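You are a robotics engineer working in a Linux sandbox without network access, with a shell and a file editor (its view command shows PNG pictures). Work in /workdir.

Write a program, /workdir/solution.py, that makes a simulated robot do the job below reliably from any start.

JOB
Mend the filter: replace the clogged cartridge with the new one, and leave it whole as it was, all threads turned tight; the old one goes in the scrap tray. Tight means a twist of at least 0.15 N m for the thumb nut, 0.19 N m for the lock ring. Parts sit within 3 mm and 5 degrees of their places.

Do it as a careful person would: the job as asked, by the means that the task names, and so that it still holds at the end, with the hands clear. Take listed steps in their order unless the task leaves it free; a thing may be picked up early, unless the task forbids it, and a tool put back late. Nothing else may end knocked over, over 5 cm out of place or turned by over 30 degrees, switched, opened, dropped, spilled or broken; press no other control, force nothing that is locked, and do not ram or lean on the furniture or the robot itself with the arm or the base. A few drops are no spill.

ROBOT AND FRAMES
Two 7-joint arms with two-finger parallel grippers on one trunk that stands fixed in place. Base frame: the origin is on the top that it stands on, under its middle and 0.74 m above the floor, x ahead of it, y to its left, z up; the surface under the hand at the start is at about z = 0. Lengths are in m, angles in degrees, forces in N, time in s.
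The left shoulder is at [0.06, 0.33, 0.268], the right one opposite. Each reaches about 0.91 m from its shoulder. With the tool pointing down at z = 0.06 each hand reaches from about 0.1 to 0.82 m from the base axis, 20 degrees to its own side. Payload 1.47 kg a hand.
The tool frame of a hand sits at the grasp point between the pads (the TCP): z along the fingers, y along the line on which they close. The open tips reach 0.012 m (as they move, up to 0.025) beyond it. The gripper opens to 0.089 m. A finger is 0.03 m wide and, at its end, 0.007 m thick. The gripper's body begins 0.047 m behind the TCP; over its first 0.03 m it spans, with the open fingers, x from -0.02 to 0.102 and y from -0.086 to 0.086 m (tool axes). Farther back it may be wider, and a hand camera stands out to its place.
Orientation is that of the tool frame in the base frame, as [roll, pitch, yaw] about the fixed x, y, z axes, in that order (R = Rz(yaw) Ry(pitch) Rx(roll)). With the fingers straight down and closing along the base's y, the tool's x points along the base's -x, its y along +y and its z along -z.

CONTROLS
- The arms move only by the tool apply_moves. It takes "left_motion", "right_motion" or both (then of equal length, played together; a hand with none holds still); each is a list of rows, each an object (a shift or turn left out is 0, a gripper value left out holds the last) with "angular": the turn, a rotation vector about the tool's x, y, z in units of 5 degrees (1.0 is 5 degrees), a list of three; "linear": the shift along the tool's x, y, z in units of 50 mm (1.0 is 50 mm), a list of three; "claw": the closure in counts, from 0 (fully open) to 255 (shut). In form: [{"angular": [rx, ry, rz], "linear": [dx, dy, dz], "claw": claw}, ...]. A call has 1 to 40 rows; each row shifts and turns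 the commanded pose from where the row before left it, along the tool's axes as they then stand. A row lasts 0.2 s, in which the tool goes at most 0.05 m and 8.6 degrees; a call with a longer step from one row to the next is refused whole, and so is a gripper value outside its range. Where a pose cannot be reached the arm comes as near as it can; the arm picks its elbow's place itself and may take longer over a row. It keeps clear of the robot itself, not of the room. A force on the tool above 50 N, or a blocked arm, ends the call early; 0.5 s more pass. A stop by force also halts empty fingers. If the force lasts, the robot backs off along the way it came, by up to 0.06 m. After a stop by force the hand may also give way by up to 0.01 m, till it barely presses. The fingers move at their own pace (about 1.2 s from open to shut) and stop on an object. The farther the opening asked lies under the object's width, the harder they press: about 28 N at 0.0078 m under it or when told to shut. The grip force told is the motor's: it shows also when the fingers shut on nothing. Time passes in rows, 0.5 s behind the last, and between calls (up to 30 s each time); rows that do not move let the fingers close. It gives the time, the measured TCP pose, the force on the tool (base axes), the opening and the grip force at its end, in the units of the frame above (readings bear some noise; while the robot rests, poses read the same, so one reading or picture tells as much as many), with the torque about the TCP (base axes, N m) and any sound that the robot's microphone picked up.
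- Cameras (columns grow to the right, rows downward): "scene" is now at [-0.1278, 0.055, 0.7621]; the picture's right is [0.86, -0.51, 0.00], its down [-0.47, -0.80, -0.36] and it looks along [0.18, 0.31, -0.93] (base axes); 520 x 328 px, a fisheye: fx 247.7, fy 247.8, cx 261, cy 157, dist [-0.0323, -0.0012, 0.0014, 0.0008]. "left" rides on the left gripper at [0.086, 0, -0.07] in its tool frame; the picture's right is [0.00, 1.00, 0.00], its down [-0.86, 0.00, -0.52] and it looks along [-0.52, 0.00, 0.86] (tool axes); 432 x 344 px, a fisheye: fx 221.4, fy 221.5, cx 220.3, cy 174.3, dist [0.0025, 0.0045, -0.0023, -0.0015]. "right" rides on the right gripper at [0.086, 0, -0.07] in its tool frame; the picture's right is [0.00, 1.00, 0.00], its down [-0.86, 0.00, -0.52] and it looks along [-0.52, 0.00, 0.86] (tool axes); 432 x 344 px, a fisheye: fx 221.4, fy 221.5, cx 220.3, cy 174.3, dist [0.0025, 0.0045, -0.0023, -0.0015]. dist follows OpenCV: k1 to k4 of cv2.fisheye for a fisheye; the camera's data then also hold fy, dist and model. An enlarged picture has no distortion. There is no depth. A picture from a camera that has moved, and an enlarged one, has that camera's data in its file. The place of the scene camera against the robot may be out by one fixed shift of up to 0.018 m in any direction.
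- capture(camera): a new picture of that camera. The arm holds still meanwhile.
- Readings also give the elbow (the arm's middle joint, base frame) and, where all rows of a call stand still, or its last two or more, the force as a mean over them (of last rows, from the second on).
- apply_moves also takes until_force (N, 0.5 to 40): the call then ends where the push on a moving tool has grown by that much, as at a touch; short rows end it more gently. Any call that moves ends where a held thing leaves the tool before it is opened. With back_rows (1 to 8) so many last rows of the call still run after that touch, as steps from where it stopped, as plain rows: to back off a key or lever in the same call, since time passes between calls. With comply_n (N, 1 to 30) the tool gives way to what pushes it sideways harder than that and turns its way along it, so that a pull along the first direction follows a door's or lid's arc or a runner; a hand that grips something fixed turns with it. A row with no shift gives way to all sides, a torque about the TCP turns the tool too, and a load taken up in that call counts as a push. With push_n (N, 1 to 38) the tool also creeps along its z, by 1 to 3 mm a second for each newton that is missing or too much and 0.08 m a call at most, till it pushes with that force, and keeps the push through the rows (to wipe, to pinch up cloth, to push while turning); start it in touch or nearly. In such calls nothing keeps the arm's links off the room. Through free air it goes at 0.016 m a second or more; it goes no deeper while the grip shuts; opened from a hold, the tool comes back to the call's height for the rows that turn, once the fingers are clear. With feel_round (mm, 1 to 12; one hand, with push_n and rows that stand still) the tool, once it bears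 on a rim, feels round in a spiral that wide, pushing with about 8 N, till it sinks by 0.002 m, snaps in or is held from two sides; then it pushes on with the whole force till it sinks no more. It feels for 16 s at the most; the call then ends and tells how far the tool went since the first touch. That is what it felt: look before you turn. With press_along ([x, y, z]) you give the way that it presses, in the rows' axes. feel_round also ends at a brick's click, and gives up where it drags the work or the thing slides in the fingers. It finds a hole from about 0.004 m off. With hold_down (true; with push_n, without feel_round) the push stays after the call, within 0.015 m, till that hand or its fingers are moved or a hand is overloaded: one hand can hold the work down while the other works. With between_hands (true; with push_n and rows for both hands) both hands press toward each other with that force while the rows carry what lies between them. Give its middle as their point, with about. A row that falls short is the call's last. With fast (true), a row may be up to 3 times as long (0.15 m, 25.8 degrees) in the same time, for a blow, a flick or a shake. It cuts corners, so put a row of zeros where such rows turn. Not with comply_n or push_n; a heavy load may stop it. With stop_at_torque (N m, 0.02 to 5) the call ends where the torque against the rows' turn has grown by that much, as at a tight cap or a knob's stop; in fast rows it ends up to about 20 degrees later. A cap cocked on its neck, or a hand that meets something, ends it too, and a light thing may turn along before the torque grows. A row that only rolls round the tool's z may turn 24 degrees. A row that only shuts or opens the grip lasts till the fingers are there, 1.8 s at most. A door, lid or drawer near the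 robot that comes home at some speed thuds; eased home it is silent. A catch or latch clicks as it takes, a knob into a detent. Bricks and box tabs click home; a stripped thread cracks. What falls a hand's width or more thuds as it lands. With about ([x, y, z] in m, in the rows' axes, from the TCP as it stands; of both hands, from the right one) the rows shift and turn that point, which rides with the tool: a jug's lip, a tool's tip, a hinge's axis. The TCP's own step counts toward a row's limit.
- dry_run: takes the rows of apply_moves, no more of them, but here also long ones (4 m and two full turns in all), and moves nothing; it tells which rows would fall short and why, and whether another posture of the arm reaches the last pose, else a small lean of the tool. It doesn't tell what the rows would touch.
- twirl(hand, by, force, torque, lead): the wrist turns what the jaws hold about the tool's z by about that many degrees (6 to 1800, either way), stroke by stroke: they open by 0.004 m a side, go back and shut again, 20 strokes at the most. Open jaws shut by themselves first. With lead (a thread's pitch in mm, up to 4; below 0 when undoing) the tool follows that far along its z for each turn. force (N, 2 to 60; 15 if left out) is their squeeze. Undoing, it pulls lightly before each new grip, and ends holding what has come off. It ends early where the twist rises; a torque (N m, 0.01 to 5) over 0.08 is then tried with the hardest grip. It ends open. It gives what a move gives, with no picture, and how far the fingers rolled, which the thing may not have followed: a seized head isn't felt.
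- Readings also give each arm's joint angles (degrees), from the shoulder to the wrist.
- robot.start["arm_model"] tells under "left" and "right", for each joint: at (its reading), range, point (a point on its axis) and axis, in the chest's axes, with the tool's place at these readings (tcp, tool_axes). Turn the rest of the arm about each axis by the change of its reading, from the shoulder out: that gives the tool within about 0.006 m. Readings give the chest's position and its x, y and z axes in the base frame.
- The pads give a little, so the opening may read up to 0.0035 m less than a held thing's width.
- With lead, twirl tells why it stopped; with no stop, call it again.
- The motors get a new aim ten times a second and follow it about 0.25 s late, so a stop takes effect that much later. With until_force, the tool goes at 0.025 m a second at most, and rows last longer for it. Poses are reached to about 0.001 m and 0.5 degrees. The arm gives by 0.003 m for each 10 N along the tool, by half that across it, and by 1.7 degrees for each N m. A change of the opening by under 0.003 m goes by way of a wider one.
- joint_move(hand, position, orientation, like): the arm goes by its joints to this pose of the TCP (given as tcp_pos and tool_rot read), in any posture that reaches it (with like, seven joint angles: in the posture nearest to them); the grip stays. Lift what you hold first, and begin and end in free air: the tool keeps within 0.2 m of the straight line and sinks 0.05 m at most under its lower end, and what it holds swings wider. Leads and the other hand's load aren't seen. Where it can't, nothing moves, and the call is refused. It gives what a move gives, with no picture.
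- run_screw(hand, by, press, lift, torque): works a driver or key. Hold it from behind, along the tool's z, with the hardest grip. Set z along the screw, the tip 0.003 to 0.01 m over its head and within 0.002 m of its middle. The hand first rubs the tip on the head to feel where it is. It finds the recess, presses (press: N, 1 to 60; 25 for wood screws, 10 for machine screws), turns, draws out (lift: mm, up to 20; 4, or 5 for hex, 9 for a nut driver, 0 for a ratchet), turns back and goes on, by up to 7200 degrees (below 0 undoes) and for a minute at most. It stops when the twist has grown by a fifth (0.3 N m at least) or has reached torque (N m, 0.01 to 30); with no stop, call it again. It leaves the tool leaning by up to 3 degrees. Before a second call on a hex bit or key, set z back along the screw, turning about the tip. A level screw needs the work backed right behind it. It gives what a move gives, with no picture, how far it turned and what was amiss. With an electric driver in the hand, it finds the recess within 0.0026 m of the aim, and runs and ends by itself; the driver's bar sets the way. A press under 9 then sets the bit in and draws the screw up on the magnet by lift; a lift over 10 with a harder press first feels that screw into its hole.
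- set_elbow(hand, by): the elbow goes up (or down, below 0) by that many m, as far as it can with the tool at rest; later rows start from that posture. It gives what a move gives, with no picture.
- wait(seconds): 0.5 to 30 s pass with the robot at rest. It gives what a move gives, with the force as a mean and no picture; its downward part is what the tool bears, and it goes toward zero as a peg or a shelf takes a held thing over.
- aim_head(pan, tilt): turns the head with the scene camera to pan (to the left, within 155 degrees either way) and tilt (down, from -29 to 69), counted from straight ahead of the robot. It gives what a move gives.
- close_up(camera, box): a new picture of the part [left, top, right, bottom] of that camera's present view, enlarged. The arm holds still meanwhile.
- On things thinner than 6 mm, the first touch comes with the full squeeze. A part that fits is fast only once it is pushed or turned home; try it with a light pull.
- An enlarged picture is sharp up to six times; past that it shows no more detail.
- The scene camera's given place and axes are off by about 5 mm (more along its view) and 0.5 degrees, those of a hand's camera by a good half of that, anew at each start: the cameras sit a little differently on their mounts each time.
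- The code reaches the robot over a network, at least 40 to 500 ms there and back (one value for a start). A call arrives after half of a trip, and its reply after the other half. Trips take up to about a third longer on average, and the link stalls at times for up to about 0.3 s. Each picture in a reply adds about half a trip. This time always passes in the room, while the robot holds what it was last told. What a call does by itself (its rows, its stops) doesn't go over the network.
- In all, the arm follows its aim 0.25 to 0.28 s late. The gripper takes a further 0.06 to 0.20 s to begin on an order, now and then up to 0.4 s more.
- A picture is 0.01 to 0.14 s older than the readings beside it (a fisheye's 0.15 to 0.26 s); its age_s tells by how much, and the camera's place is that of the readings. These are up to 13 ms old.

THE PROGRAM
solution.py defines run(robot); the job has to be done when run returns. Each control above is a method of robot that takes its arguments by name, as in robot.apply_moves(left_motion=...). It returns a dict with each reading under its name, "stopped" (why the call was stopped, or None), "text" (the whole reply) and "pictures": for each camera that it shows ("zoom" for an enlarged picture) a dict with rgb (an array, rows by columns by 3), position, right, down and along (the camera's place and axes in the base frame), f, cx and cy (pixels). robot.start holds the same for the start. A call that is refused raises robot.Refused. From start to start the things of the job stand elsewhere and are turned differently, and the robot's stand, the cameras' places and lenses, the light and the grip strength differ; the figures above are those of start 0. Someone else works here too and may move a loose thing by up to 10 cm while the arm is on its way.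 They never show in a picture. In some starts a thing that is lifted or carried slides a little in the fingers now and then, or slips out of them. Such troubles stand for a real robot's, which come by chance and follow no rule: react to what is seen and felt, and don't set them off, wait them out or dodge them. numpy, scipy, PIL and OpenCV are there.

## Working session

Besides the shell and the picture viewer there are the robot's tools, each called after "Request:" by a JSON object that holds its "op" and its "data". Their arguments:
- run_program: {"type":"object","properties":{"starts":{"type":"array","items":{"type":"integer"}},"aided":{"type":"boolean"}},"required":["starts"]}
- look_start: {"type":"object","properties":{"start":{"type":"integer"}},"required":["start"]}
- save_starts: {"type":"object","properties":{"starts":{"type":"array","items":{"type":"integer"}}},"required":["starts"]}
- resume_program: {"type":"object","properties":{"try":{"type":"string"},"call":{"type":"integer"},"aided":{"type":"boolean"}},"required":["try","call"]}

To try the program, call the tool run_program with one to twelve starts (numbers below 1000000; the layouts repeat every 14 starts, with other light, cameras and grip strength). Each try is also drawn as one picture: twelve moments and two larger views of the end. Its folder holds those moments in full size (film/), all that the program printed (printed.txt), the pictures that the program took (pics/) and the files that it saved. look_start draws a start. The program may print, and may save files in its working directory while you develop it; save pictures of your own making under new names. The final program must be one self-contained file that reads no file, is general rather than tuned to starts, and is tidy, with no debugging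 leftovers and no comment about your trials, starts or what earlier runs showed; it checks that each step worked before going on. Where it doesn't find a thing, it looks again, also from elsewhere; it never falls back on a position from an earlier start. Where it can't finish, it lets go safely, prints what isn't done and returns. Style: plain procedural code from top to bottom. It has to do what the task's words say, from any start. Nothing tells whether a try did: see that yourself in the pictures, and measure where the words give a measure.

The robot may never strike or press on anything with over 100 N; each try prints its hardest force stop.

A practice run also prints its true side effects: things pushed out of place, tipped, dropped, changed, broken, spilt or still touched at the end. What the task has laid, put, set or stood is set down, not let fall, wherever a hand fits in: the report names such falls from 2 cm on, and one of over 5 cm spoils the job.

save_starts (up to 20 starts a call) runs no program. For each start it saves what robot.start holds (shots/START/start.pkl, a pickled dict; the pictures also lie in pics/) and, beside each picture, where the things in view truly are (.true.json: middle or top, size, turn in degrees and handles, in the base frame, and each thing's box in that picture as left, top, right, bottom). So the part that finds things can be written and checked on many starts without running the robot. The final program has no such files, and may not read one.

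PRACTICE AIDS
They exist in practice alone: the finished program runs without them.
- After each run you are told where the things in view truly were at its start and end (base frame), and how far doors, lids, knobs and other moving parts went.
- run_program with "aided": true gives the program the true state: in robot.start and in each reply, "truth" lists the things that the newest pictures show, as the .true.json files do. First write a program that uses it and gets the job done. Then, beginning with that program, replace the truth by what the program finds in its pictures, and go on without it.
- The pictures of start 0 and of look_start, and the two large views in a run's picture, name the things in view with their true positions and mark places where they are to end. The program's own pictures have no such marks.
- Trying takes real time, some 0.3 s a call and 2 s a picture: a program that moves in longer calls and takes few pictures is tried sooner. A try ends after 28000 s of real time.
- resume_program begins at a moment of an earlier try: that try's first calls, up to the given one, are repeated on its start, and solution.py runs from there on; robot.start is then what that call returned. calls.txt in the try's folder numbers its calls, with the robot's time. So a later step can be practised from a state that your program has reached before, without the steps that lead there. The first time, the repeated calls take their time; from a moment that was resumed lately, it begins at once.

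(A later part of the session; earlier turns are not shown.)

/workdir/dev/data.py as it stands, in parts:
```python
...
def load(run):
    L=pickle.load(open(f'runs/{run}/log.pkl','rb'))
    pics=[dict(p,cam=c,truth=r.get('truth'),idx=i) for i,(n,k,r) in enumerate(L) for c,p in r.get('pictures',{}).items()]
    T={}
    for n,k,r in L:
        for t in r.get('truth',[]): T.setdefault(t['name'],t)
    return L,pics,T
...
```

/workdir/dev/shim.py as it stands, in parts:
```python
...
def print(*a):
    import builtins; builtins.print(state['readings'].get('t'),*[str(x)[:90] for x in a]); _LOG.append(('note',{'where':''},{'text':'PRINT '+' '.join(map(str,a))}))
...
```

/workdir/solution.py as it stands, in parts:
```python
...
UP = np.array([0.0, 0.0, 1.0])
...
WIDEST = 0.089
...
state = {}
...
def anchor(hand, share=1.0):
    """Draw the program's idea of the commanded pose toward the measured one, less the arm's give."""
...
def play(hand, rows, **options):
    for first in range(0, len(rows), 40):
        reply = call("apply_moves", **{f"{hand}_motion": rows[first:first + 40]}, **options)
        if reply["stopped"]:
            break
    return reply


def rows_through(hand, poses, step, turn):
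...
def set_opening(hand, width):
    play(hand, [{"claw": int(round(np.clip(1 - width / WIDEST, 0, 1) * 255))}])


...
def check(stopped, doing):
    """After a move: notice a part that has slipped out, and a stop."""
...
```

```bash
cd /workdir; python dev/trace.py 036_start150 245 300 "lock ring" "filter bowl" | cut -c1-250; python - <<'EOF'
import pickle
L=pickle.load(open('/workdir/runs/036_start150/log.pkl','rb'))
for n,k,r in L:
    if 'passed its limit' in r.get('text',''): print(r['text'][:1200]); print(k)
EOF
```

```text
122 247 rk_ring/unscrew/stroke/set_opening p242.2,58.0,72.7 y170 F0,1,0 Tz0.02 w56.2 [filter [0.238, 0.059, 0.104] y-135.0 t0] [lock r [0.238, 0.059, 0.058] y28.0 t0]
123 250 work_ring/unscrew/stroke p239.8,62.3,73.1 y-110 F-2,-6,1 Tz0.01 w56.2 [lock r [0.238, 0.059, 0.058] y108.0 t0]
124 252 rk_ring/unscrew/stroke/set_opening p239.8,62.3,73.1 y-110 F0,-2,-0 Tz0.01 w67.6
125 255 work_ring/unscrew/stroke p242.3,57.4,73.7 y170 F-0,0,1 Tz0.00 w67.6
126 256 work_ring/unscrew/stroke p241.7,58.0,73.7 y170 F-1,1,1 Tz-0.03 w67.6
127 258 rk_ring/unscrew/stroke/set_opening p242.0,57.8,73.8 y170 F-0,0,3 Tz-0.01 w56.8
128 262 work_ring/unscrew/stroke p239.7,62.2,74.2 y-110 F-2,-6,4 Tz-0.02 w56.8 [lock r [0.238, 0.059, 0.059] y-172.0 t0]
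129 264 rk_ring/unscrew/stroke/set_opening p239.7,62.1,74.1 y-110 F1,-0,-0 Tz0.00 w67.4
130 267 work_ring/unscrew/stroke p243.3,58.3,73.2 y170 F-1,-0,1 Tz-0.02 w67.4
131 268 work_ring/unscrew/stroke p242.9,58.1,72.9 y170 F-0,-1,-0 Tz0.02 w67.4
132 270 rk_ring/unscrew/stroke/set_opening p242.9,58.1,72.7 y170 F-1,-0,1 Tz-0.02 w56.7
133 273 work_ring/unscrew/stroke p239.5,63.6,73.3 y-110 F1,-1,-0 Tz0.00 w56.7 [lock r [0.238, 0.059, 0.059] y-92.0 t0]
134 275 rew/is_free/move_to_height/move_to p239.6,63.3,74.7 y-111 F-1,0,0 Tz0.01 w56.7 STOP row 4: the force on the tool passed its limit at 50 N (the readings are from after the sto [filter [0.239, 0.059, 0.104] y-135.0 t0] [lock r [0.238, 0.058, 0.
135 276 rk_ring/unscrew/stroke/set_opening p240.0,63.4,75.3 y-111 F-0,-0,0 Tz0.02 w66.8 [lock r [0.238, 0.058, 0.059] y-94.0 t0]
136 279 work_ring/unscrew/stroke p243.5,57.0,74.8 y170 F-0,-0,0 Tz0.03 w66.8
137 280 work_ring/unscrew/stroke p242.5,57.4,74.6 y170 F0,0,0 Tz-0.04 w66.8
138 282 rk_ring/unscrew/stroke/set_opening p242.4,57.5,74.6 y170 F0,1,0 Tz-0.02 w56.2 [lock r [0.238, 0.058, 0.059] y-95.0 t0]
139 285 work_ring/unscrew/stroke p239.8,63.2,74.7 y-109 F1,-4,4 Tz0.01 w56.2 [lock r [0.238, 0.059, 0.059] y-14.0 t0]
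140 287 rew/is_free/move_to_height/move_to p239.8,64.1,78.7 y-110 F1,0,-0 Tz0.02 w56.2 [filter [0.238, 0.059, 0.104] y-135.0 t0] [lock r [0.238, 0.06, 0.063] y-14.0 t0]
141 288 work_ring/leave_ring/set_opening p239.7,64.0,78.6 y-110 F-0,-0,0 Tz0.02 w72.6 [lock r [0.238, 0.058, 0.059] y-11.0 t0]
142 292 work_ring/leave_ring p296.9,93.4,191.2 y-150 F-0,0,-0 Tz0.02 w72.6
143 294 et_aside/take/approach/set_opening p296.9,93.3,190.9 y-150 F0,0,-0 Tz0.01 w61.3
144 295 oach/travel/move_to_height/move_to p298.3,93.1,231.4 y-150 F0,-0,0 Tz-0.02 w61.3
145 297 ach/travel/move_joints/move_joints p257.0,90.3,209.7 y-146 F-0,1,-0 Tz0.00 w61.3
146 298 ach/travel/move_joints/move_joints p237.4,58.8,230.6 y-150 F0,-0,1 Tz0.03 w61.3
147 300 aside/take/approach/travel/move_to p237.4,59.0,204.3 y-150 F1,-0,0 Tz0.04 w61.3
t: 274.6
left_tcp_pos: [0.2396, 0.0633, 0.0747]
left_tool_rot: [-179.4, -55.0, -110.6]
left_ft_force: [-1.1, 0.1, 0.0]
left_wrist_torque: [0.05, 0.03, 0.01]
left_gripper_width: 0.0567
left_gripper_force: 27.5
left_joint angles: [12.9, -4.0, 13.8, 162.8, 82.3, 56.2, -154.8]
left_elbow: [0.0837, 0.3114, 0.5631]
right_tcp_pos: [0.28, -0.3, 0.3502]
right_tool_rot: [180.0, -0.1, 109.9]
right_ft_force: [0.3, 0.0, -0.2]
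right_wrist_torque: [0.0, 0.01, 0.05]
right_gripper_width: 0.0888
right_gripper_force: 0.0
right_joint angles: [8.0, -50.0, -0.2, 136.1, -0.1, 93.8, -102.0]
right_elbow: [-0.1291, -0.3566, 0.5001]
left joints allow a turn about the tool's z of: [20.0, -330.0]
chest position: [-0.0001, -0.0001, 0.268]
chest axes: [[1.0, 0.0, 0.0], [0.0, 1.0, 0.0], [0.0, 0.0, 1.0]]
head pan, tilt: [45.1, 62.0]
stops so far: 1, the hardest at 50 N
stopped in row 4 (left hand): the force on the tool passed its limit at 50 N (the readings are from after the stop); the commanded pose is now the measured one
{'left_motion': [{'linear': [0.013661755889858289, -4.5762229677562566e-05, -0.009546313927481937], 'angular': [0.0, 0.0, 0.0]}, {'linear': [0.013661755889858289, -4.5762229677562566e-05, -0.009546313927481937], 'angular': [0.0, 0.0, 0.0]}, {'linear': [0.013661755889858289, -4.5762229677562566e-05, -0.009546313927481937], 'angular': [0.0, 0.0, 0.0]}, {'linear': [0.013661755889858289, -4.5762229677562566e-05, -0.009546313927481937], 'angular': [0.0, 0.0, 0.0]}, {'linear': [0.013661755889858289, -4.5762229677562566e-05, -0.009546313927481937], 'angular': [0.0, 0.0, 0.0]}, {'linear': [0.013661755889858289, -4.5762229677562566e-05, -0.009546313927481937], 'angular': [0.0, 0.0, 0.0]}], 'until_force': 7, 'where': 'take_off_bowl/work_ring/unscrew/is_free/move_to_height/move_to/move/play'}
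```

```bash
cd /workdir; cat > dev/free.py <<'EOF'
import sys,pickle,numpy as np
for run in sys.argv[1:]:
    try: L=pickle.load(open(f'{run}/log.pkl','rb'))
    except Exception: continue
    o=run[5:]; prev=None; tot=0
    for n,k,r in L:
        if n!='apply_moves': continue
        if 'work_ring/unscrew/stroke/move' in k['where'] and 'stop_at_torque' in k: tot+=(r['left_tool_rot'][2]-prev['left_tool_rot'][2]+180)%360-180
        if 'work_ring/unscrew/is_free' in k['where']:
            o+=f" | {tot:.0f} z{prev['left_tcp_pos'][2]*1000:.1f} Fz{prev['left_ft_force'][2]:.0f}>{r['left_tcp_pos'][2]*1000:.1f} {(r['stopped'] or '')[11:17]}{'LIMIT' if 'limit' in (r['stopped'] or '') else ''}"
        prev=r
    print(o)
EOF
python dev/free.py runs/036_* runs/032_* runs/027*
```

```text
036_start130 | 1098 z74.1 Fz4>78.8 
036_start137 | 1079 z74.5 Fz4>79.0 
036_start138 | 1122 z73.9 Fz0>78.1 
036_start139 | 1100 z74.1 Fz0>79.9 
036_start140 | 1110 z75.0 Fz0>80.0 
036_start141 | 1121 z73.8 Fz0>78.2 
036_start142 | 1100 z73.9 Fz0>79.2 
036_start143 | 1099 z73.9 Fz1>78.4 
036_start144 | 1100 z73.5 Fz-1>79.5 
036_start145 | 1100 z74.3 Fz0>79.0 
036_start150 | 1120 z73.3 Fz-0>74.7 row 4 LIMIT | 1201 z74.7 Fz4>78.7 
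036_start151 | 1080 z74.2 Fz-1>79.5 
032_start100 | 1099 z74.2 Fz1>79.0 
032_start101 | 1100 z74.3 Fz4>79.1 
032_start104 | 1122 z74.6 Fz4>78.5 
032_start105 | 1100 z74.6 Fz5>78.8 
032_start106 | 1120 z74.3 Fz0>79.7 
032_start109 | 1140 z73.5 Fz1>79.1 
032_start110 | 1120 z74.0 Fz1>79.5 
032_start98 | 1096 z73.6 Fz-0>78.9 
027_start85 | 1117 z74.2 Fz1>79.2 
027_start88 | 1100 z75.1 Fz-0>78.8 
027_start89 | 1101 z74.7 Fz1>78.8 
027_start93 | 1081 z73.7 Fz0>73.6 row 4  | 1141 z74.6 Fz1>79.9 
027_start94 | 1119 z74.0 Fz0>78.7 
027_start95 | 1139 z74.3 Fz0>79.8 
027_start97 | 1100 z74.1 Fz-0>79.1 
```

```bash
cd /workdir; python dev/trace.py 036_start144 688 700 "cartridge" | cut -c1-220;  python dev/trace.py 036_start144 778 790 "baffle disc" | cut -c1-220; python dev/trace.py 027_start93 562 576 "clogged cartridge" | cut -c1-220; python dev/events.py runs/036_start1{30,37,38,39,40,42,43,44,45,51} | cut -c1-200; grep INJECT runs/033*/printed.txt
```

```text
363 688 fetch/take/approach/inspect p272.5,147.9,94.2 y-132 F1,0,-0 Tz0.01 w45.7 [cartri [0.27, 0.149, 0.022] y-174.0 t0]
     measure new cartridge guess [0.272 0.148 0.   ] -> [0.2709 0.1499 0.    ] axis 1.07 [0. 0. 1.] [0.2773 0.2598 0.    ] shift [ 0.0009  0.0007 -0.0006]
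366 692 fetch/take/move_to p269.9,148.9,40.0 y-133 F-0,1,0 Tz0.02 w45.7
367 694 fetch/take/set_opening p270.0,149.0,40.1 y-133 F0,0,1 Tz-0.02 w26.4
368 696 /lift_clear/move_to_height/move_to p271.1,148.8,69.9 y-133 F-1,0,0 Tz0.03 w25.6 [cartri [0.268, 0.151, 0.022] y-170.0 t0]
369 697 /take/lift_clear/check/set_opening p270.8,148.9,69.7 y-133 F-0,0,-0 Tz0.03 w43.9
     PRINT Trying again: the new cartridge slipped out of the fingers.
370 700 from/travel/move_to_height/move_to p269.8,150.3,290.8 y-133 F-1,0,0 Tz-0.01 w43.9
407 780 fetch/take/set_opening p297.3,40.6,26.6 y-143 F0,0,-1 Tz-0.02 w31.1 [baffle [0.297, 0.04, 0.005] y-87.0 t0]
408 783 /lift_clear/move_to_height/move_to p296.2,40.0,55.8 y-143 F-0,0,-0 Tz-0.01 w31.1 [baffle [0.296, 0.04, 0.035] y-87.0 t0]
409 785 p_on/travel/move_to_height/move_to p296.3,40.9,209.5 y-143 F-0,0,0 Tz0.01 w30.5 heard: thud [baffle [0.298, 0.042, 0.018] y-77.0 t48]
410 787 slip_on/travel/check/set_opening p296.5,40.8,209.6 y-143 F0,0,1 Tz-0.01 w49.9 [baffle [0.293, 0.03, 0.005] y-87.0 t0]
     PRINT Trying again: the baffle disc slipped out of the fingers.
411 788 from/travel/move_to_height/move_to p296.9,40.3,290.3 y-143 F0,-1,0 Tz-0.03 w49.9
315 563 fetch/take/settle/move_to p278.5,158.2,96.3 y-40 F0,0,-1 Tz0.03 w45.8 [clogge [0.277, 0.16, 0.079] y-90.0 t0]
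316 564 fetch/take/settle/move_to p279.6,157.7,96.2 y-40 F0,-1,-0 Tz0.03 w45.8
317 565 fetch/take/set_opening p279.5,157.7,96.2 y-41 F-1,1,0 Tz-0.01 w26.1
318 570 /lift_clear/move_to_height/move_to p280.4,157.1,192.1 y-41 F1,0,-1 Tz-0.02 w26.1 [clogge [0.278, 0.159, 0.175] y-90.0 t0]
319 571 down/travel/move_to_height/move_to p279.8,157.3,212.2 y-41 F1,0,-1 Tz-0.03 w26.1 [clogge [0.277, 0.16, 0.195] y-90.0 t0]
320 572 set_down/travel/check/set_opening p280.0,157.2,212.2 y-41 F-1,0,1 Tz0.00 w43.5 [clogge [0.277, 0.16, 0.079] y-95.0 t0]
     PRINT Trying again: the old cartridge slipped out of the fingers.
321 574 from/travel/move_to_height/move_to p280.0,157.1,312.0 y-41 F-0,-1,0 Tz0.00 w43.5
== runs/036_start130
   1168.1 The filter is mended.
== runs/036_start137
   1390.5 The filter is mended.
== runs/036_start138
   1169.0 The filter is mended.
== runs/036_start139
   1209.5 The filter is mended.
== runs/036_start140
   824.9 c492 MOVED thumb nut [0.323 0.043 0.008] -> [0.32  0.132 0.008] tilt 0 ut_in/fetch/take/approach/travel/move_to
   1091.1 c629 MOVED filter bowl [0.147 0.093 0.056] -> [0.148 0.095 0.224] tilt 1 in/slip_on/travel/move_to_height/move_to
   1091.1 c629 MOVED lock ring [0.148 0.092 0.009] -> [0.148 0.094 0.173] tilt 1 in/slip_on/travel/move_to_height/move_to
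   1093.8 c630 MOVED filter bowl [0.148 0.095 0.224] -> [0.277 0.259 0.223] tilt 1 n/slip_on/travel/move_joints/move_joints
   1093.8 c630 MOVED lock ring [0.148 0.094 0.173] -> [0.277 0.258 0.172] tilt 1 n/slip_on/travel/move_joints/move_joints
   1095.8 c631 MOVED filter bowl [0.277 0.259 0.223] -> [0.276 0.259 0.192] tilt 1 put_in/slip_on/travel/move_to
   1095.8 c631 MOVED lock ring [0.277 0.258 0.172] -> [0.276 0.258 0.141] tilt 1 put_in/slip_on/travel/move_to
   1097.5 c632 MOVED filter bowl [0.276 0.259 0.192] -> [0.277 0.258 0.167] tilt 1 put_in/slip_on/settle/move_to
   1097.5 c632 MOVED lock ring [0.276 0.258 0.141] -> [0.277 0.257 0.116] tilt 1 put_in/slip_on/settle/move_to
   1106.4 c637 MOVED filter bowl [0.276 0.26  0.167] -> [0.276 0.259 0.104] tilt 0 put_in/slip_on/move_to_height/move_to
   1106.4 c637 MOVED lock ring [0.276 0.259 0.116] -> [0.277 0.26  0.059] tilt 0 put_in/slip_on/move_to_height/move_to
   1470.7 The filter is mended.
== runs/036_start142
   1247.0 The filter is mended.
== runs/036_start143
   689.8 c356 MOVED cartridge [0.348 0.331 0.022] -> [0.41  0.262 0.022] tilt 0 put_in/fetch/take/approach/inspect
   1351.2 The filter is mended.
== runs/036_start144
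   697.1 Trying again: the new cartridge slipped out of the fingers.
   785.1 c409 FELL baffle disc [0.296 0.04  0.035] -> [0.298 0.042 0.018] tilt 48 in/slip_on/travel/move_to_height/move_to
   786.6 c410 MOVED baffle disc [0.298 0.042 0.018] -> [0.293 0.03  0.005] tilt 0 put_in/slip_on/travel/check/set_opening
   786.6 Trying again: the baffle disc slipped out of the fingers.
   1404.2 The filter is mended.
== runs/036_start145
   1212.6 The filter is mended.
== runs/036_start151
   1157.7 The filter is mended.
runs/033_start112/printed.txt:308.6 INJECT bowl 2
runs/033_start113/printed.txt:515.6 INJECT thumb nut 4
runs/033_start113/printed.txt:655.8 INJECT old cartridge 6
runs/033_start113/printed.txt:815.6 INJECT new cartridge 7
runs/033_start115/printed.txt:476.9 INJECT thumb nut 4
runs/033_start117/printed.txt:588.1 INJECT new cartridge 7
runs/033_start117/printed.txt:795.2 INJECT thumb nut 9
runs/033_start117/printed.txt:1060.3 INJECT bowl 11
runs/033_start118/printed.txt:616.4 INJECT old cartridge 6
runs/033_start118/printed.txt:774.3 INJECT new cartridge 7
runs/033_start118/printed.txt:1147.5 INJECT bowl 11
runs/033_start121/printed.txt:317.0 INJECT bowl 2
runs/033_start123/printed.txt:325.8 INJECT bowl 2
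```

```bash
cd /workdir; python dev/trace.py 036_start140 1080 1115 "filter bowl" | cut -c1-200; cat > dev/e17.py <<'EOF'

_travel=travel; _PLAN=set(); _rng=np.random.default_rng()
_PLAN={2,11,int(_rng.choice([4,5,6])),int(_rng.choice([7,8,9]))}
def travel(hand,place,axes,bend=1):
    name=state['held']
    if name and _N[0] in _PLAN:
        _PLAN.remove(_N[0])
        p,ax=state['aim'][hand]; up=_rng.uniform(.03,.15) if _N[0]>6 else _rng.uniform(.0,.02)
        rows=rows_through(hand,[(p+up*UP,ax)],.02,8)
        rows[-1]['claw']=int((1-(state['width']+.004)/WIDEST)*255)
        play(hand,rows+[{},{}]); set_opening(hand,state['width']-.009); anchor(hand); print('INJECT',name,_N[0],round(up,2)); check(None,'')
    return _travel(hand,place,axes,bend)
EOF
cat src/*.py dev/shim.py dev/e17.py > solution.py
```

```text
623 1080 fetch/take/approach/inspect p148.2,93.0,153.6 y-93 F-0,0,1 Tz0.03 w61.5 [filter [0.149, 0.092, 0.052] y-15.0 t0]
     measure bowl guess [0.1482 0.092  0.    ] -> [0.1487 0.0933 0.    ] axis 1.04 [0. 0. 1.] [0.2769 0.2595 0.    ] shift [-0.0053 -0.0003  0.0038]
626 1085 fetch/take/move_to p148.3,93.0,73.7 y-93 F0,-0,0 Tz-0.02 w61.5
627 1087 fetch/take/set_opening p148.1,93.1,73.6 y-93 F-0,-0,-1 Tz-0.01 w40.8 [filter [0.148, 0.092, 0.052] y-15.0 t0]
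628 1089 /lift_clear/move_to_height/move_to p147.1,93.3,102.7 y-93 F0,-0,-0 Tz-0.01 w40.8 [filter [0.147, 0.093, 0.056] y-16.0 t1]
629 1091 p_on/travel/move_to_height/move_to p147.5,95.1,270.4 y-93 F0,-0,-1 Tz0.02 w40.8 [filter [0.148, 0.095, 0.224] y-16.0 t1]
630 1094 _on/travel/move_joints/move_joints p277.1,259.8,269.8 y-138 F-0,0,-1 Tz0.03 w40.8 [filter [0.277, 0.259, 0.223] y-61.0 t1]
631 1096 slip_on/travel/move_to p276.1,259.6,238.5 y-138 F0,0,0 Tz0.01 w40.8 [filter [0.276, 0.259, 0.192] y-61.0 t1]
632 1098 slip_on/settle/move_to p276.8,258.8,213.2 y-138 F-1,0,-1 Tz0.02 w40.8 [filter [0.277, 0.258, 0.167] y-61.0 t1]
633 1098 slip_on/settle/move_to p276.9,258.8,213.5 y-138 F-1,-0,-1 Tz-0.02 w40.8
634 1099 slip_on/settle/move_to p276.8,258.8,213.5 y-138 F1,0,-1 Tz-0.02 w40.8
635 1100 slip_on/settle/move_to p276.8,258.8,213.5 y-138 F1,0,-0 Tz0.02 w40.8
636 1101 slip_on/settle/move_to p276.4,260.2,212.9 y-138 F0,0,0 Tz-0.02 w40.8 [filter [0.276, 0.26, 0.167] y-61.0 t1]
637 1106 slip_on/move_to_height/move_to p276.7,259.9,149.9 y-138 F0,2,1 Tz-0.04 w40.8 STOP row 24: touch [filter [0.276, 0.259, 0.104] y-61.0 t0]
     measure bowl guess [0.2769 0.2595 0.052 ] -> [0.2769 0.2597 0.052 ] axis 1.08 [0. 0. 1.] [0.2769 0.2595 0.    ] shift [-0.0053 -0.0003  0.0038]
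641 1110 let_go/set_opening p276.2,259.1,149.8 y-138 F-0,-0,-0 Tz-0.02 w59.9 [filter [0.277, 0.26, 0.104] y-62.0 t0]
642 1112 let_go/move_to p276.7,260.7,229.4 y-138 F-0,0,-0 Tz-0.02 w59.9
     measure bowl guess [0.2769 0.2595 0.052 ] -> [0.2773 0.2599 0.052 ] axis 1.01 [0. 0. 1.] [0.2769 0.2595 0.    ] shift [-0.0053 -0.0003  0.0038]
     STEP 12 work_ring []
     ROOM 0.052 4 work_ring/reach_ring/travel [0.27 0.19 0.23] [  21.  -52.   -3.  157.   -2.   75. -119.]>[ 60.  22.  -0. 117. 152. -91. -22.]
```

Request:
{"op": "run_program", "data": {"starts": [152,153,154,155,156,157,160,162,164,165], "aided": true}}

```text
start 152: the program ran to its end; ended at 1280 s after 719 calls; force stops 0; side effects: none; picture: runs/037_start152/film.png
truly, at the start (base frame, m): cartridge middle [0.256, 0.262, 0.022], turned 41.0 degrees; baffle disc middle [0.238, 0.059, 0.106], turned -135.0 degrees; filter bowl middle [0.238, 0.059, 0.104], turned -135.0 degrees; thumb nut middle [0.238, 0.059, 0.118], turned -135.0 degrees; lock ring middle [0.238, 0.059, 0.053], turned -135.0 degrees; clogged cartridge middle [0.238, 0.059, 0.079], turned -135.0 degrees; scrap tray top [0.402, 0.218, 0.004], turned -130.0 degrees; filter leaflet middle [0.488, -0.014, 0.133], turned -119.0 degrees; scrap tray middle [0.402, 0.218, 0.018], turned -130.0 degrees
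truly, at the end (base frame, m): cartridge middle [0.239, 0.059, 0.079], turned -4.0 degrees; baffle disc middle [0.238, 0.059, 0.106], turned -115.0 degrees; filter bowl middle [0.239, 0.059, 0.104], turned -12.0 degrees; thumb nut middle [0.238, 0.059, 0.118], turned -4.0 degrees; lock ring middle [0.238, 0.059, 0.052], turned -58.0 degrees; clogged cartridge middle [0.403, 0.224, 0.026], turned -114.0 degrees; scrap tray top [0.402, 0.218, 0.004], turned -130.0 degrees; scrap tray middle [0.402, 0.218, 0.018], turned -130.0 degrees; filter leaflet middle [0.488, -0.014, 0.133], turned -119.0 degrees
285.8 INJECT bowl 2 0.0
287.2 Trying again: the bowl slipped out of the fingers.
587.0 INJECT old cartridge 6 0.01
588.3 Trying again: the old cartridge slipped out of the fingers.
726.5 INJECT baffle disc 8 0.12
727.9 Trying again: the baffle disc slipped out of the fingers.
1017.6 INJECT bowl 11 0.09
1019.0 Trying again: the bowl slipped out of the fingers.
1280.0 The filter is mended.

start 153: the program ran to its end; ended at 1328 s after 769 calls; force stops 0; side effects: none; picture: runs/037_start153/film.png
truly, at the start (base frame, m): cartridge middle [0.208, 0.223, 0.022], turned 69.0 degrees; baffle disc middle [0.277, 0.16, 0.106], turned -90.0 degrees; filter bowl middle [0.277, 0.16, 0.104], turned -90.0 degrees; thumb nut middle [0.277, 0.16, 0.118], turned -90.0 degrees; lock ring middle [0.277, 0.16, 0.053], turned -90.0 degrees; clogged cartridge middle [0.277, 0.16, 0.079], turned -90.0 degrees; scrap tray top [0.324, 0.302, 0.004], turned 118.0 degrees; filter leaflet middle [0.555, 0.086, 0.133], turned -88.0 degrees; scrap tray middle [0.324, 0.302, 0.018], turned 118.0 degrees
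truly, at the end (base frame, m): cartridge middle [0.277, 0.16, 0.079], turned 53.0 degrees; baffle disc middle [0.278, 0.16, 0.106], turned -126.0 degrees; filter bowl middle [0.277, 0.16, 0.104], turned -119.0 degrees; thumb nut middle [0.277, 0.16, 0.118], turned -17.0 degrees; lock ring middle [0.277, 0.16, 0.052], turned 171.0 degrees; clogged cartridge middle [0.328, 0.308, 0.026], turned -135.0 degrees; scrap tray top [0.324, 0.302, 0.004], turned 118.0 degrees; spacer sleeve middle [0.329, -0.305, 0.016], turned -90.0 degrees; round locating stop middle [0.259, -0.26, 0.014], turned -90.0 degrees; scrap tray middle [0.324, 0.302, 0.018], turned 118.0 degrees; spacer sleeve middle [0.329, -0.365, 0.016], turned -90.0 degrees; rest pad middle [0.261, -0.319, 0.006], turned -90.0 degrees; rest pad middle [0.261, -0.377, 0.006], turned -90.0 degrees; pine rail blank middle [0.184, -0.303, 0.01], turned -90.0 degrees; filter leaflet middle [0.555, 0.086, 0.133], turned -88.0 degrees
300.2 INJECT bowl 2 0.0
301.6 Trying again: the bowl slipped out of the fingers.
544.4 INJECT baffle disc 5 0.02
545.6 Trying again: the baffle disc slipped out of the fingers.
723.2 INJECT baffle disc 8 0.05
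724.6 Trying again: the baffle disc slipped out of the fingers.
1005.1 INJECT bowl 11 0.03
1006.5 Trying again: the bowl slipped out of the fingers.
1327.9 The filter is mended.

start 154: the program ran to its end; ended at 1614 s after 816 calls; force stops 0; side effects: none; picture: runs/037_start154/film.png
truly, at the start (base frame, m): cartridge middle [0.255, 0.126, 0.022], turned -27.0 degrees; baffle disc middle [0.277, 0.26, 0.106], turned -90.0 degrees; filter bowl middle [0.277, 0.26, 0.104], turned -90.0 degrees; thumb nut middle [0.277, 0.26, 0.118], turned -90.0 degrees; lock ring middle [0.277, 0.26, 0.053], turned -90.0 degrees; clogged cartridge middle [0.277, 0.26, 0.079], turned -90.0 degrees; scrap tray top [0.248, 0.46, 0.004], turned 159.0 degrees; scrap tray middle [0.248, 0.46, 0.018], turned 159.0 degrees; filter leaflet middle [0.473, 0.14, 0.133], turned -77.0 degrees
truly, at the end (base frame, m): cartridge middle [0.278, 0.26, 0.079], turned -27.0 degrees; baffle disc middle [0.277, 0.26, 0.106], turned -88.0 degrees; filter bowl middle [0.277, 0.26, 0.104], turned 120.0 degrees; thumb nut middle [0.277, 0.26, 0.118], turned -105.0 degrees; lock ring middle [0.277, 0.26, 0.052], turned 40.0 degrees; clogged cartridge middle [0.252, 0.468, 0.026], turned -104.0 degrees; scrap tray top [0.248, 0.46, 0.004], turned 159.0 degrees; spacer sleeve middle [0.329, -0.265, 0.016], turned -90.0 degrees; rest pad middle [0.261, -0.277, 0.006], turned -90.0 degrees; spacer sleeve middle [0.329, -0.205, 0.016], turned -90.0 degrees; rest pad middle [0.261, -0.219, 0.006], turned -90.0 degrees; filter leaflet middle [0.473, 0.14, 0.133], turned -77.0 degrees; round locating stop middle [0.259, -0.16, 0.014], turned -90.0 degrees; pine rail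 blank middle [0.184, -0.203, 0.01], turned -90.0 degrees; scrap tray middle [0.248, 0.46, 0.018], turned 159.0 degrees; jig leaflet middle [0.555, -0.495, 0.133], turned -90.0 degrees
368.1 INJECT bowl 2 0.01
369.8 Trying again: the bowl slipped out of the fingers.
638.0 INJECT thumb nut 4 0.02
639.4 Trying again: the thumb nut slipped out of the fingers.
681.8 Trying again: the thumb nut resists being lifted.
962.3 INJECT thumb nut 9 0.13
963.9 Trying again: the thumb nut slipped out of the fingers.
1254.6 INJECT bowl 11 0.04
1256.1 Trying again: the bowl slipped out of the fingers.
1613.5 The filter is mended.

start 155: the program ran to its end; ended at 1558 s after 935 calls; force stops 0; side effects: none; picture: runs/037_start155/film.png
truly, at the start (base frame, m): cartridge middle [0.205, 0.36, 0.022], turned 71.0 degrees; baffle disc middle [0.277, 0.26, 0.106], turned -90.0 degrees; filter bowl middle [0.277, 0.26, 0.104], turned -90.0 degrees; thumb nut middle [0.277, 0.26, 0.118], turned -90.0 degrees; lock ring middle [0.277, 0.26, 0.053], turned -90.0 degrees; clogged cartridge middle [0.277, 0.26, 0.079], turned -90.0 degrees; scrap tray top [0.148, 0.493, 0.004], turned -103.0 degrees; filter leaflet middle [0.458, 0.377, 0.133], turned -79.0 degrees; spacer sleeve middle [0.329, -0.205, 0.016], turned -90.0 degrees; scrap tray middle [0.148, 0.493, 0.018], turned -103.0 degrees; round locating stop middle [0.259, -0.16, 0.014], turned -90.0 degrees
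truly, at the end (base frame, m): cartridge middle [0.277, 0.26, 0.079], turned 50.0 degrees; baffle disc middle [0.277, 0.259, 0.106], turned -93.0 degrees; filter bowl middle [0.277, 0.26, 0.104], turned -67.0 degrees; thumb nut middle [0.277, 0.26, 0.118], turned 43.0 degrees; lock ring middle [0.277, 0.26, 0.052], turned -107.0 degrees; clogged cartridge middle [0.144, 0.496, 0.026], turned -60.0 degrees; scrap tray top [0.148, 0.493, 0.004], turned -103.0 degrees; filter leaflet middle [0.458, 0.377, 0.133], turned -79.0 degrees; spacer sleeve middle [0.329, -0.265, 0.016], turned -90.0 degrees; rest pad middle [0.261, -0.277, 0.006], turned -90.0 degrees; spacer sleeve middle [0.329, -0.205, 0.016], turned -90.0 degrees; rest pad middle [0.261, -0.219, 0.006], turned -90.0 degrees; round locating stop middle [0.259, -0.16, 0.014], turned -90.0 degrees; pine rail blank middle [0.184, -0.203, 0.01], turned -90.0 degrees; scrap tray middle [0.148, 0.493, 0.018], turned -103.0 degrees; jig leaflet middle [0.555, -0.495, 0.133], turned -90.0 degrees
346.4 INJECT bowl 2 0.01
347.8 Trying again: the bowl slipped out of the fingers.
592.0 INJECT baffle disc 5 0.02
593.4 Trying again: the baffle disc slipped out of the fingers.
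742.2 INJECT new cartridge 7 0.14
743.6 Trying again: the new cartridge slipped out of the fingers.
1139.4 INJECT bowl 11 0.12
1140.6 Trying again: the bowl slipped out of the fingers.
1213.8 Trying again: the arm finds no way to its goal.
1557.9 The filter is mended.

start 156: the program ran to its end; ended at 1408 s after 806 calls; force stops 0; side effects: none; picture: runs/037_start156/film.png
truly, at the start (base frame, m): cartridge middle [0.144, 0.222, 0.022], turned -176.0 degrees; baffle disc middle [0.277, 0.16, 0.106], turned -90.0 degrees; filter bowl middle [0.277, 0.16, 0.104], turned -90.0 degrees; thumb nut middle [0.277, 0.16, 0.118], turned -90.0 degrees; lock ring middle [0.277, 0.16, 0.053], turned -90.0 degrees; clogged cartridge middle [0.277, 0.16, 0.079], turned -90.0 degrees; scrap tray top [0.273, 0.338, 0.004], turned 97.0 degrees; scrap tray middle [0.273, 0.338, 0.018], turned 97.0 degrees; filter leaflet middle [0.538, 0.159, 0.133], turned -85.0 degrees
truly, at the end (base frame, m): cartridge middle [0.277, 0.16, 0.079], turned -176.0 degrees; baffle disc middle [0.277, 0.159, 0.106], turned -90.0 degrees; filter bowl middle [0.278, 0.16, 0.104], turned 58.0 degrees; thumb nut middle [0.277, 0.16, 0.118], turned -1.0 degrees; lock ring middle [0.277, 0.16, 0.052], turned -16.0 degrees; clogged cartridge middle [0.28, 0.343, 0.026], turned -46.0 degrees; scrap tray top [0.273, 0.338, 0.004], turned 97.0 degrees; spacer sleeve middle [0.329, -0.305, 0.016], turned -90.0 degrees; round locating stop middle [0.259, -0.26, 0.014], turned -90.0 degrees; scrap tray middle [0.273, 0.338, 0.018], turned 97.0 degrees; spacer sleeve middle [0.329, -0.365, 0.016], turned -90.0 degrees; rest pad middle [0.261, -0.319, 0.006], turned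 -90.0 degrees; rest pad middle [0.261, -0.377, 0.006], turned -90.0 degrees; pine rail blank middle [0.184, -0.303, 0.01], turned -90.0 degrees; filter leaflet middle [0.538, 0.159, 0.133], turned -85.0 degrees
305.0 INJECT bowl 2 0.02
306.5 Trying again: the bowl slipped out of the fingers.
602.5 INJECT old cartridge 6 0.0
604.0 Trying again: the old cartridge slipped out of the fingers.
783.7 INJECT thumb nut 9 0.07
784.9 Trying again: the thumb nut slipped out of the fingers.
834.2 Trying again: the thumb nut is not where it was set down.
1085.9 INJECT bowl 11 0.1
1087.1 Trying again: the bowl slipped out of the fingers.
1408.2 The filter is mended.

start 157: the program ran to its end; ended at 1787 s after 848 calls; force stops 0; side effects: none; picture: runs/037_start157/film.png
truly, at the start (base frame, m): cartridge middle [0.344, 0.337, 0.022], turned 122.0 degrees; baffle disc middle [0.277, 0.26, 0.106], turned -90.0 degrees; filter bowl middle [0.277, 0.26, 0.104], turned -90.0 degrees; thumb nut middle [0.277, 0.26, 0.118], turned -90.0 degrees; lock ring middle [0.277, 0.26, 0.053], turned -90.0 degrees; clogged cartridge middle [0.277, 0.26, 0.079], turned -90.0 degrees; scrap tray top [0.215, 0.421, 0.004], turned 172.0 degrees; filter leaflet middle [0.538, 0.296, 0.133], turned -95.0 degrees; scrap tray middle [0.215, 0.421, 0.018], turned 172.0 degrees
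truly, at the end (base frame, m): cartridge middle [0.277, 0.26, 0.079], turned 127.0 degrees; baffle disc middle [0.277, 0.26, 0.106], turned -49.0 degrees; filter bowl middle [0.278, 0.26, 0.104], turned 132.0 degrees; thumb nut middle [0.277, 0.26, 0.118], turned 38.0 degrees; lock ring middle [0.277, 0.26, 0.052], turned 62.0 degrees; clogged cartridge middle [0.22, 0.423, 0.026], turned -22.0 degrees; scrap tray top [0.215, 0.421, 0.004], turned 172.0 degrees; spacer sleeve middle [0.329, -0.265, 0.016], turned -90.0 degrees; rest pad middle [0.261, -0.277, 0.006], turned -90.0 degrees; spacer sleeve middle [0.329, -0.205, 0.016], turned -90.0 degrees; rest pad middle [0.261, -0.219, 0.006], turned -90.0 degrees; round locating stop middle [0.259, -0.16, 0.014], turned -90.0 degrees; pine rail blank middle [0.184, -0.203, 0.01], turned -90.0 degrees; filter leaflet middle [0.538, 0.296, 0.133], turned -95.0 degrees; scrap tray middle [0.215, 0.421, 0.018], turned 172.0 degrees; jig leaflet middle [0.555, -0.495, 0.133], turned -90.0 degrees
387.2 INJECT bowl 2 0.02
388.9 Trying again: the bowl slipped out of the fingers.
749.1 INJECT old cartridge 6 0.01
750.7 Trying again: the old cartridge slipped out of the fingers.
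948.7 INJECT baffle disc 8 0.14
950.2 Trying again: the baffle disc slipped out of the fingers.
1296.9 INJECT bowl 11 0.06
1298.8 Trying again: the bowl slipped out of the fingers.
1393.9 Trying again: the arm finds no way to its goal.
1401.4 Trying again: the arm finds no way to its goal.
1786.8 The filter is mended.

start 160: the program ran to its end; ended at 1306 s after 735 calls; force stops 0; side effects: none; picture: runs/037_start160/film.png
truly, at the start (base frame, m): cartridge middle [0.134, 0.082, 0.022], turned -13.0 degrees; baffle disc middle [0.238, 0.059, 0.106], turned -135.0 degrees; filter bowl middle [0.238, 0.059, 0.104], turned -135.0 degrees; thumb nut middle [0.238, 0.059, 0.118], turned -135.0 degrees; lock ring middle [0.238, 0.059, 0.053], turned -135.0 degrees; clogged cartridge middle [0.238, 0.059, 0.079], turned -135.0 degrees; scrap tray top [0.214, 0.282, 0.004], turned 171.0 degrees; filter leaflet middle [0.489, -0.013, 0.133], turned -148.0 degrees; scrap tray middle [0.214, 0.282, 0.018], turned 171.0 degrees
truly, at the end (base frame, m): cartridge middle [0.239, 0.058, 0.079], turned 154.0 degrees; baffle disc middle [0.239, 0.058, 0.106], turned -135.0 degrees; filter bowl middle [0.238, 0.059, 0.104], turned -33.0 degrees; thumb nut middle [0.238, 0.059, 0.118], turned -4.0 degrees; lock ring middle [0.238, 0.059, 0.052], turned -67.0 degrees; clogged cartridge middle [0.217, 0.288, 0.026], turned -109.0 degrees; scrap tray top [0.214, 0.282, 0.004], turned 171.0 degrees; scrap tray middle [0.214, 0.282, 0.018], turned 171.0 degrees; filter leaflet middle [0.489, -0.013, 0.133], turned -148.0 degrees
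286.9 INJECT bowl 2 0.0
288.4 Trying again: the bowl slipped out of the fingers.
599.8 INJECT old cartridge 6 0.01
601.0 Trying again: the old cartridge slipped out of the fingers.
709.4 INJECT new cartridge 7 0.1
710.8 Trying again: the new cartridge slipped out of the fingers.
1043.8 INJECT bowl 11 0.12
1045.0 Trying again: the bowl slipped out of the fingers.
1306.1 The filter is mended.

start 162: the program ran to its end; ended at 1363 s after 734 calls; force stops 0; side effects: none; picture: runs/037_start162/film.png
truly, at the start (base frame, m): cartridge middle [0.263, 0.229, 0.022], turned 44.0 degrees; baffle disc middle [0.277, 0.11, 0.106], turned -90.0 degrees; filter bowl middle [0.277, 0.11, 0.104], turned -90.0 degrees; thumb nut middle [0.277, 0.11, 0.118], turned -90.0 degrees; lock ring middle [0.277, 0.11, 0.053], turned -90.0 degrees; clogged cartridge middle [0.277, 0.11, 0.079], turned -90.0 degrees; scrap tray top [0.264, 0.379, 0.004], turned -86.0 degrees; scrap tray middle [0.264, 0.379, 0.018], turned -86.0 degrees; filter leaflet middle [0.538, 0.196, 0.133], turned -85.0 degrees
truly, at the end (base frame, m): cartridge middle [0.278, 0.11, 0.079], turned 43.0 degrees; baffle disc middle [0.277, 0.11, 0.106], turned -90.0 degrees; filter bowl middle [0.277, 0.111, 0.104], turned -142.0 degrees; thumb nut middle [0.277, 0.11, 0.118], turned -22.0 degrees; lock ring middle [0.277, 0.11, 0.052], turned 172.0 degrees; clogged cartridge middle [0.261, 0.383, 0.026], turned -7.0 degrees; scrap tray top [0.264, 0.379, 0.004], turned -86.0 degrees; round locating stop middle [0.259, -0.31, 0.014], turned -90.0 degrees; spacer sleeve middle [0.329, -0.355, 0.016], turned -90.0 degrees; scrap tray middle [0.264, 0.379, 0.018], turned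 -86.0 degrees; rest pad middle [0.261, -0.369, 0.006], turned -90.0 degrees; spacer sleeve middle [0.329, -0.415, 0.016], turned -90.0 degrees; pine rail blank middle [0.184, -0.353, 0.01], turned -90.0 degrees; rest pad middle [0.261, -0.427, 0.006], turned -90.0 degrees; filter leaflet middle [0.538, 0.196, 0.133], turned -85.0 degrees
269.5 INJECT bowl 2 0.01
270.9 Trying again: the bowl slipped out of the fingers.
573.7 INJECT old cartridge 6 0.0
575.0 Trying again: the old cartridge slipped out of the fingers.
761.7 INJECT thumb nut 9 0.11
763.0 Trying again: the thumb nut slipped out of the fingers.
813.3 Trying again: the thumb nut is not where it was set down.
1086.8 INJECT bowl 11 0.12
1088.4 Trying again: the bowl slipped out of the fingers.
1362.7 The filter is mended.

start 164: the simulator could not run this start; take another

start 165: the program ran to its end; ended at 784 s after 411 calls; force stops 0; side effects: none; picture: runs/037_start165/film.png
truly, at the start (base frame, m): cartridge middle [0.086, 0.048, 0.022], turned -67.0 degrees; baffle disc middle [0.168, -0.012, 0.106], turned -135.0 degrees; filter bowl middle [0.168, -0.012, 0.104], turned -135.0 degrees; thumb nut middle [0.168, -0.012, 0.118], turned -135.0 degrees; lock ring middle [0.168, -0.012, 0.053], turned -135.0 degrees; clogged cartridge middle [0.168, -0.012, 0.079], turned -135.0 degrees; scrap tray top [0.243, 0.253, 0.004], turned -106.0 degrees; filter leaflet middle [0.388, -0.059, 0.133], turned -144.0 degrees; scrap tray middle [0.243, 0.253, 0.018], turned -106.0 degrees
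truly, at the end (base frame, m): cartridge middle [0.086, 0.048, 0.022], turned -67.0 degrees; baffle disc middle [0.167, -0.012, 0.106], turned -130.0 degrees; filter bowl middle [0.249, 0.104, 0.052], turned -82.0 degrees; thumb nut middle [0.219, 0.065, 0.013], turned 119.0 degrees; lock ring middle [0.248, 0.103, 0.009], turned -100.0 degrees; clogged cartridge middle [0.167, -0.012, 0.079], turned -135.0 degrees; scrap tray top [0.243, 0.253, 0.004], turned -106.0 degrees; scrap tray middle [0.243, 0.253, 0.018], turned -106.0 degrees; filter leaflet middle [0.388, -0.059, 0.133], turned -144.0 degrees
315.7 INJECT bowl 2 0.02
317.2 Trying again: the bowl slipped out of the fingers.
540.0 INJECT thumb nut 4 0.0
541.6 Trying again: the thumb nut slipped out of the fingers.
576.6 Trying again: stopped while reaching for the thumb nut: stopped in row 7 (left hand): the 
589.3 Trying again: stopped while reaching for the thumb nut: stopped in row 7 (left hand): the 
589.3 Trying again: the hand has no room for the thumb nut.
623.1 Trying again: stopped while reaching for the thumb nut: stopped in row 7 (left hand): the 
635.8 Trying again: stopped while reaching for the thumb nut: stopped in row 8 (left hand): the 
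635.8 Trying again: the hand has no room for the thumb nut.
671.1 Trying again: stopped while reaching for the thumb nut: stopped in row 10 (left hand): the
684.2 Trying again: stopped while reaching for the thumb nut: stopped in row 7 (left hand): the 
684.2 Trying again: the hand has no room for the thumb nut.
717.1 Trying again: stopped while reaching for the thumb nut: stopped in row 7 (left hand): the 
729.7 Trying again: stopped while reaching for the thumb nut: stopped in row 8 (left hand): the 
729.7 Trying again: the hand has no room for the thumb nut.
764.2 Trying again: stopped while reaching for the thumb nut: stopped in row 7 (left hand): the 
776.4 Giving up: stopped while reaching for the thumb nut: stopped in row 7 (left hand): the for
```

```bash
cd /workdir; python dev/trace.py 037_start165 560 592 "thumb nut" "filter bowl" | cut -c1-200; ls runs/037_start165/film; python dev/trace.py 037_start157 1370 1410 J "filter bowl" | cut -c1-220
```

```text
304 562 vel/travel/move_joints/move_joints p214.8,62.6,299.8 y-152 F1,0,1 Tz0.02 w44.8 [filter [0.243, 0.101, 0.052] y-79.0 t0] [thumb  [0.219, 0.065, 0.013] y119.0 t90]
305 572 ake/approach/travel/travel/move_to p215.3,60.2,73.5 y-152 F-0,-1,-0 Tz0.03 w44.8
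     measure thumb nut guess [ 0.2194  0.0649 -0.    ] -> [ 0.2204  0.0649 -0.    ] axis 1.15 [0.87 0.5  0.  ] [ 0.1676 -0.0124  0.    ] shift [-0.0008  0.0017  0.0014]
309 577 set_aside/take/move_to p210.9,59.8,49.8 y-152 F1,0,1 Tz0.00 w44.8 STOP row 7: touch
     PRINT Trying again: stopped while reaching for the thumb nut: stopped in row 7 (left hand): the force on the tool changed by as much as was asked; the commanded pose now lies on the row's line, a
310 578 et_aside/take/approach/set_opening p210.9,59.7,49.9 y-152 F-0,0,0 Tz-0.01 w44.8
311 580 avel/travel/move_to_height/move_to p209.9,60.6,150.2 y-152 F0,0,-0 Tz0.03 w44.8
312 581 vel/travel/move_joints/move_joints p216.1,62.0,150.4 y-150 F0,0,-1 Tz-0.02 w44.8
313 585 ake/approach/travel/travel/move_to p215.5,64.0,73.7 y-150 F0,1,0 Tz0.00 w44.8 [filter [0.244, 0.102, 0.052] y-80.0 t0]
     measure thumb nut guess [ 0.2204  0.0649 -0.    ] -> [ 0.2206  0.0649 -0.    ] axis 1.15 [0.87 0.5  0.  ] [ 0.1676 -0.0124  0.    ] shift [-0.0008  0.0017  0.0014]
317 589 set_aside/take/move_to p211.7,59.8,48.6 y-150 F-0,0,1 Tz0.01 w44.8 STOP row 7: touch
     PRINT Trying again: stopped while reaching for the thumb nut: stopped in row 7 (left hand): the force on the tool changed by as much as was asked; the commanded pose now lies on the row's line, a
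     PRINT Trying again: the hand has no room for the thumb nut.
00_0s.png
01_29s.png
02_52s.png
03_90s.png
04_130s.png
05_188s.png
06_237s.png
07_331s.png
08_460s.png
09_607s.png
10_675s.png
11_784s.png
654 1371 ake/approach/travel/travel/move_to p298.3,130.4,149.4 y-119 F0,-0,1 Tz-0.04 w62.1 J58,-11,2,145,-31,69,-42 [filter [0.302, 0.136, 0.024] y164.0 t95]
     measure bowl guess [0.3021 0.1365 0.    ] -> [0.3023 0.1365 0.    ] axis 1.30 [-0.47 -0.87 -0.1 ] [0.2776 0.2601 0.    ] shift [-0.0047 -0.0019  0.0007]
658 1380 fetch/take/move_to p290.7,116.7,37.2 y-119 F-0,0,0 Tz0.01 w62.1 J57,8,3,146,-38,53,-28
659 1382 fetch/take/set_opening p290.3,116.2,37.3 y-119 F1,-0,1 Tz0.01 w41.3 J57,8,3,146,-38,53,-28 [filter [0.301, 0.136, 0.024] y164.0 t95]
660 1385 /lift_clear/move_to_height/move_to p290.5,115.6,66.8 y-119 F0,-0,-1 Tz0.00 w41.3 J57,3,4,146,-36,57,-32 [filter [0.302, 0.136, 0.053] y164.0 t95]
661 1387 avel/travel/move_to_height/move_to p290.0,115.3,170.8 y-119 F-0,0,-0 Tz-0.01 w41.3 J58,-11,5,141,-29,73,-42 [filter [0.301, 0.135, 0.158] y164.0 t95]
     REFUSED it found no way there; nothing moved
662 1389 avel/travel/move_to_height/move_to p290.9,116.2,188.8 y-119 F0,-1,-1 Tz-0.02 w41.3 J57,-13,5,140,-28,76,-44 [filter [0.302, 0.136, 0.176] y165.0 t95]
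     REFUSED it found no way there; nothing moved
663 1391 avel/travel/move_to_height/move_to p292.2,118.4,228.3 y-119 F-0,0,-2 Tz0.00 w41.3 J61,-16,2,136,-28,82,-47 [filter [0.303, 0.138, 0.215] y164.0 t95]
     REFUSED it found no way there; nothing moved
664 1394 avel/travel/move_to_height/move_to p290.3,116.3,290.6 y-119 F1,-0,-1 Tz-0.01 w41.3 J60,-19,4,128,-27,92,-51 [filter [0.301, 0.136, 0.277] y165.0 t95]
     REFUSED it found no way there; nothing moved
     PRINT Trying again: the arm finds no way to its goal.
     REFUSED it found no way there; nothing moved
665 1397 avel/travel/move_to_height/move_to p289.4,116.3,308.7 y-119 F1,-0,-0 Tz0.00 w41.3 J60,-19,4,126,-27,95,-52 [filter [0.301, 0.136, 0.295] y165.0 t95]
     REFUSED it found no way there; nothing moved
666 1399 avel/travel/move_to_height/move_to p291.0,115.9,348.6 y-119 F0,-1,0 Tz0.00 w41.3 J60,-19,4,120,-27,100,-55 [filter [0.302, 0.136, 0.335] y164.0 t95]
     REFUSED it found no way there; nothing moved
667 1401 avel/travel/move_to_height/move_to p290.7,115.0,408.8 y-119 F0,-0,-1 Tz0.00 w41.3 J59,-18,6,109,-28,109,-59 [filter [0.302, 0.135, 0.396] y165.0 t95]
     REFUSED it found no way there; nothing moved
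     PRINT Trying again: the arm finds no way to its goal.
668 1407 vel/travel/move_joints/move_joints p364.0,157.3,409.3 y92 F-1,-0,-0 Tz0.02 w41.3 J46,0,5,92,-31,122,134 [filter [0.364, 0.166, 0.384] y-67.0 t15]
```

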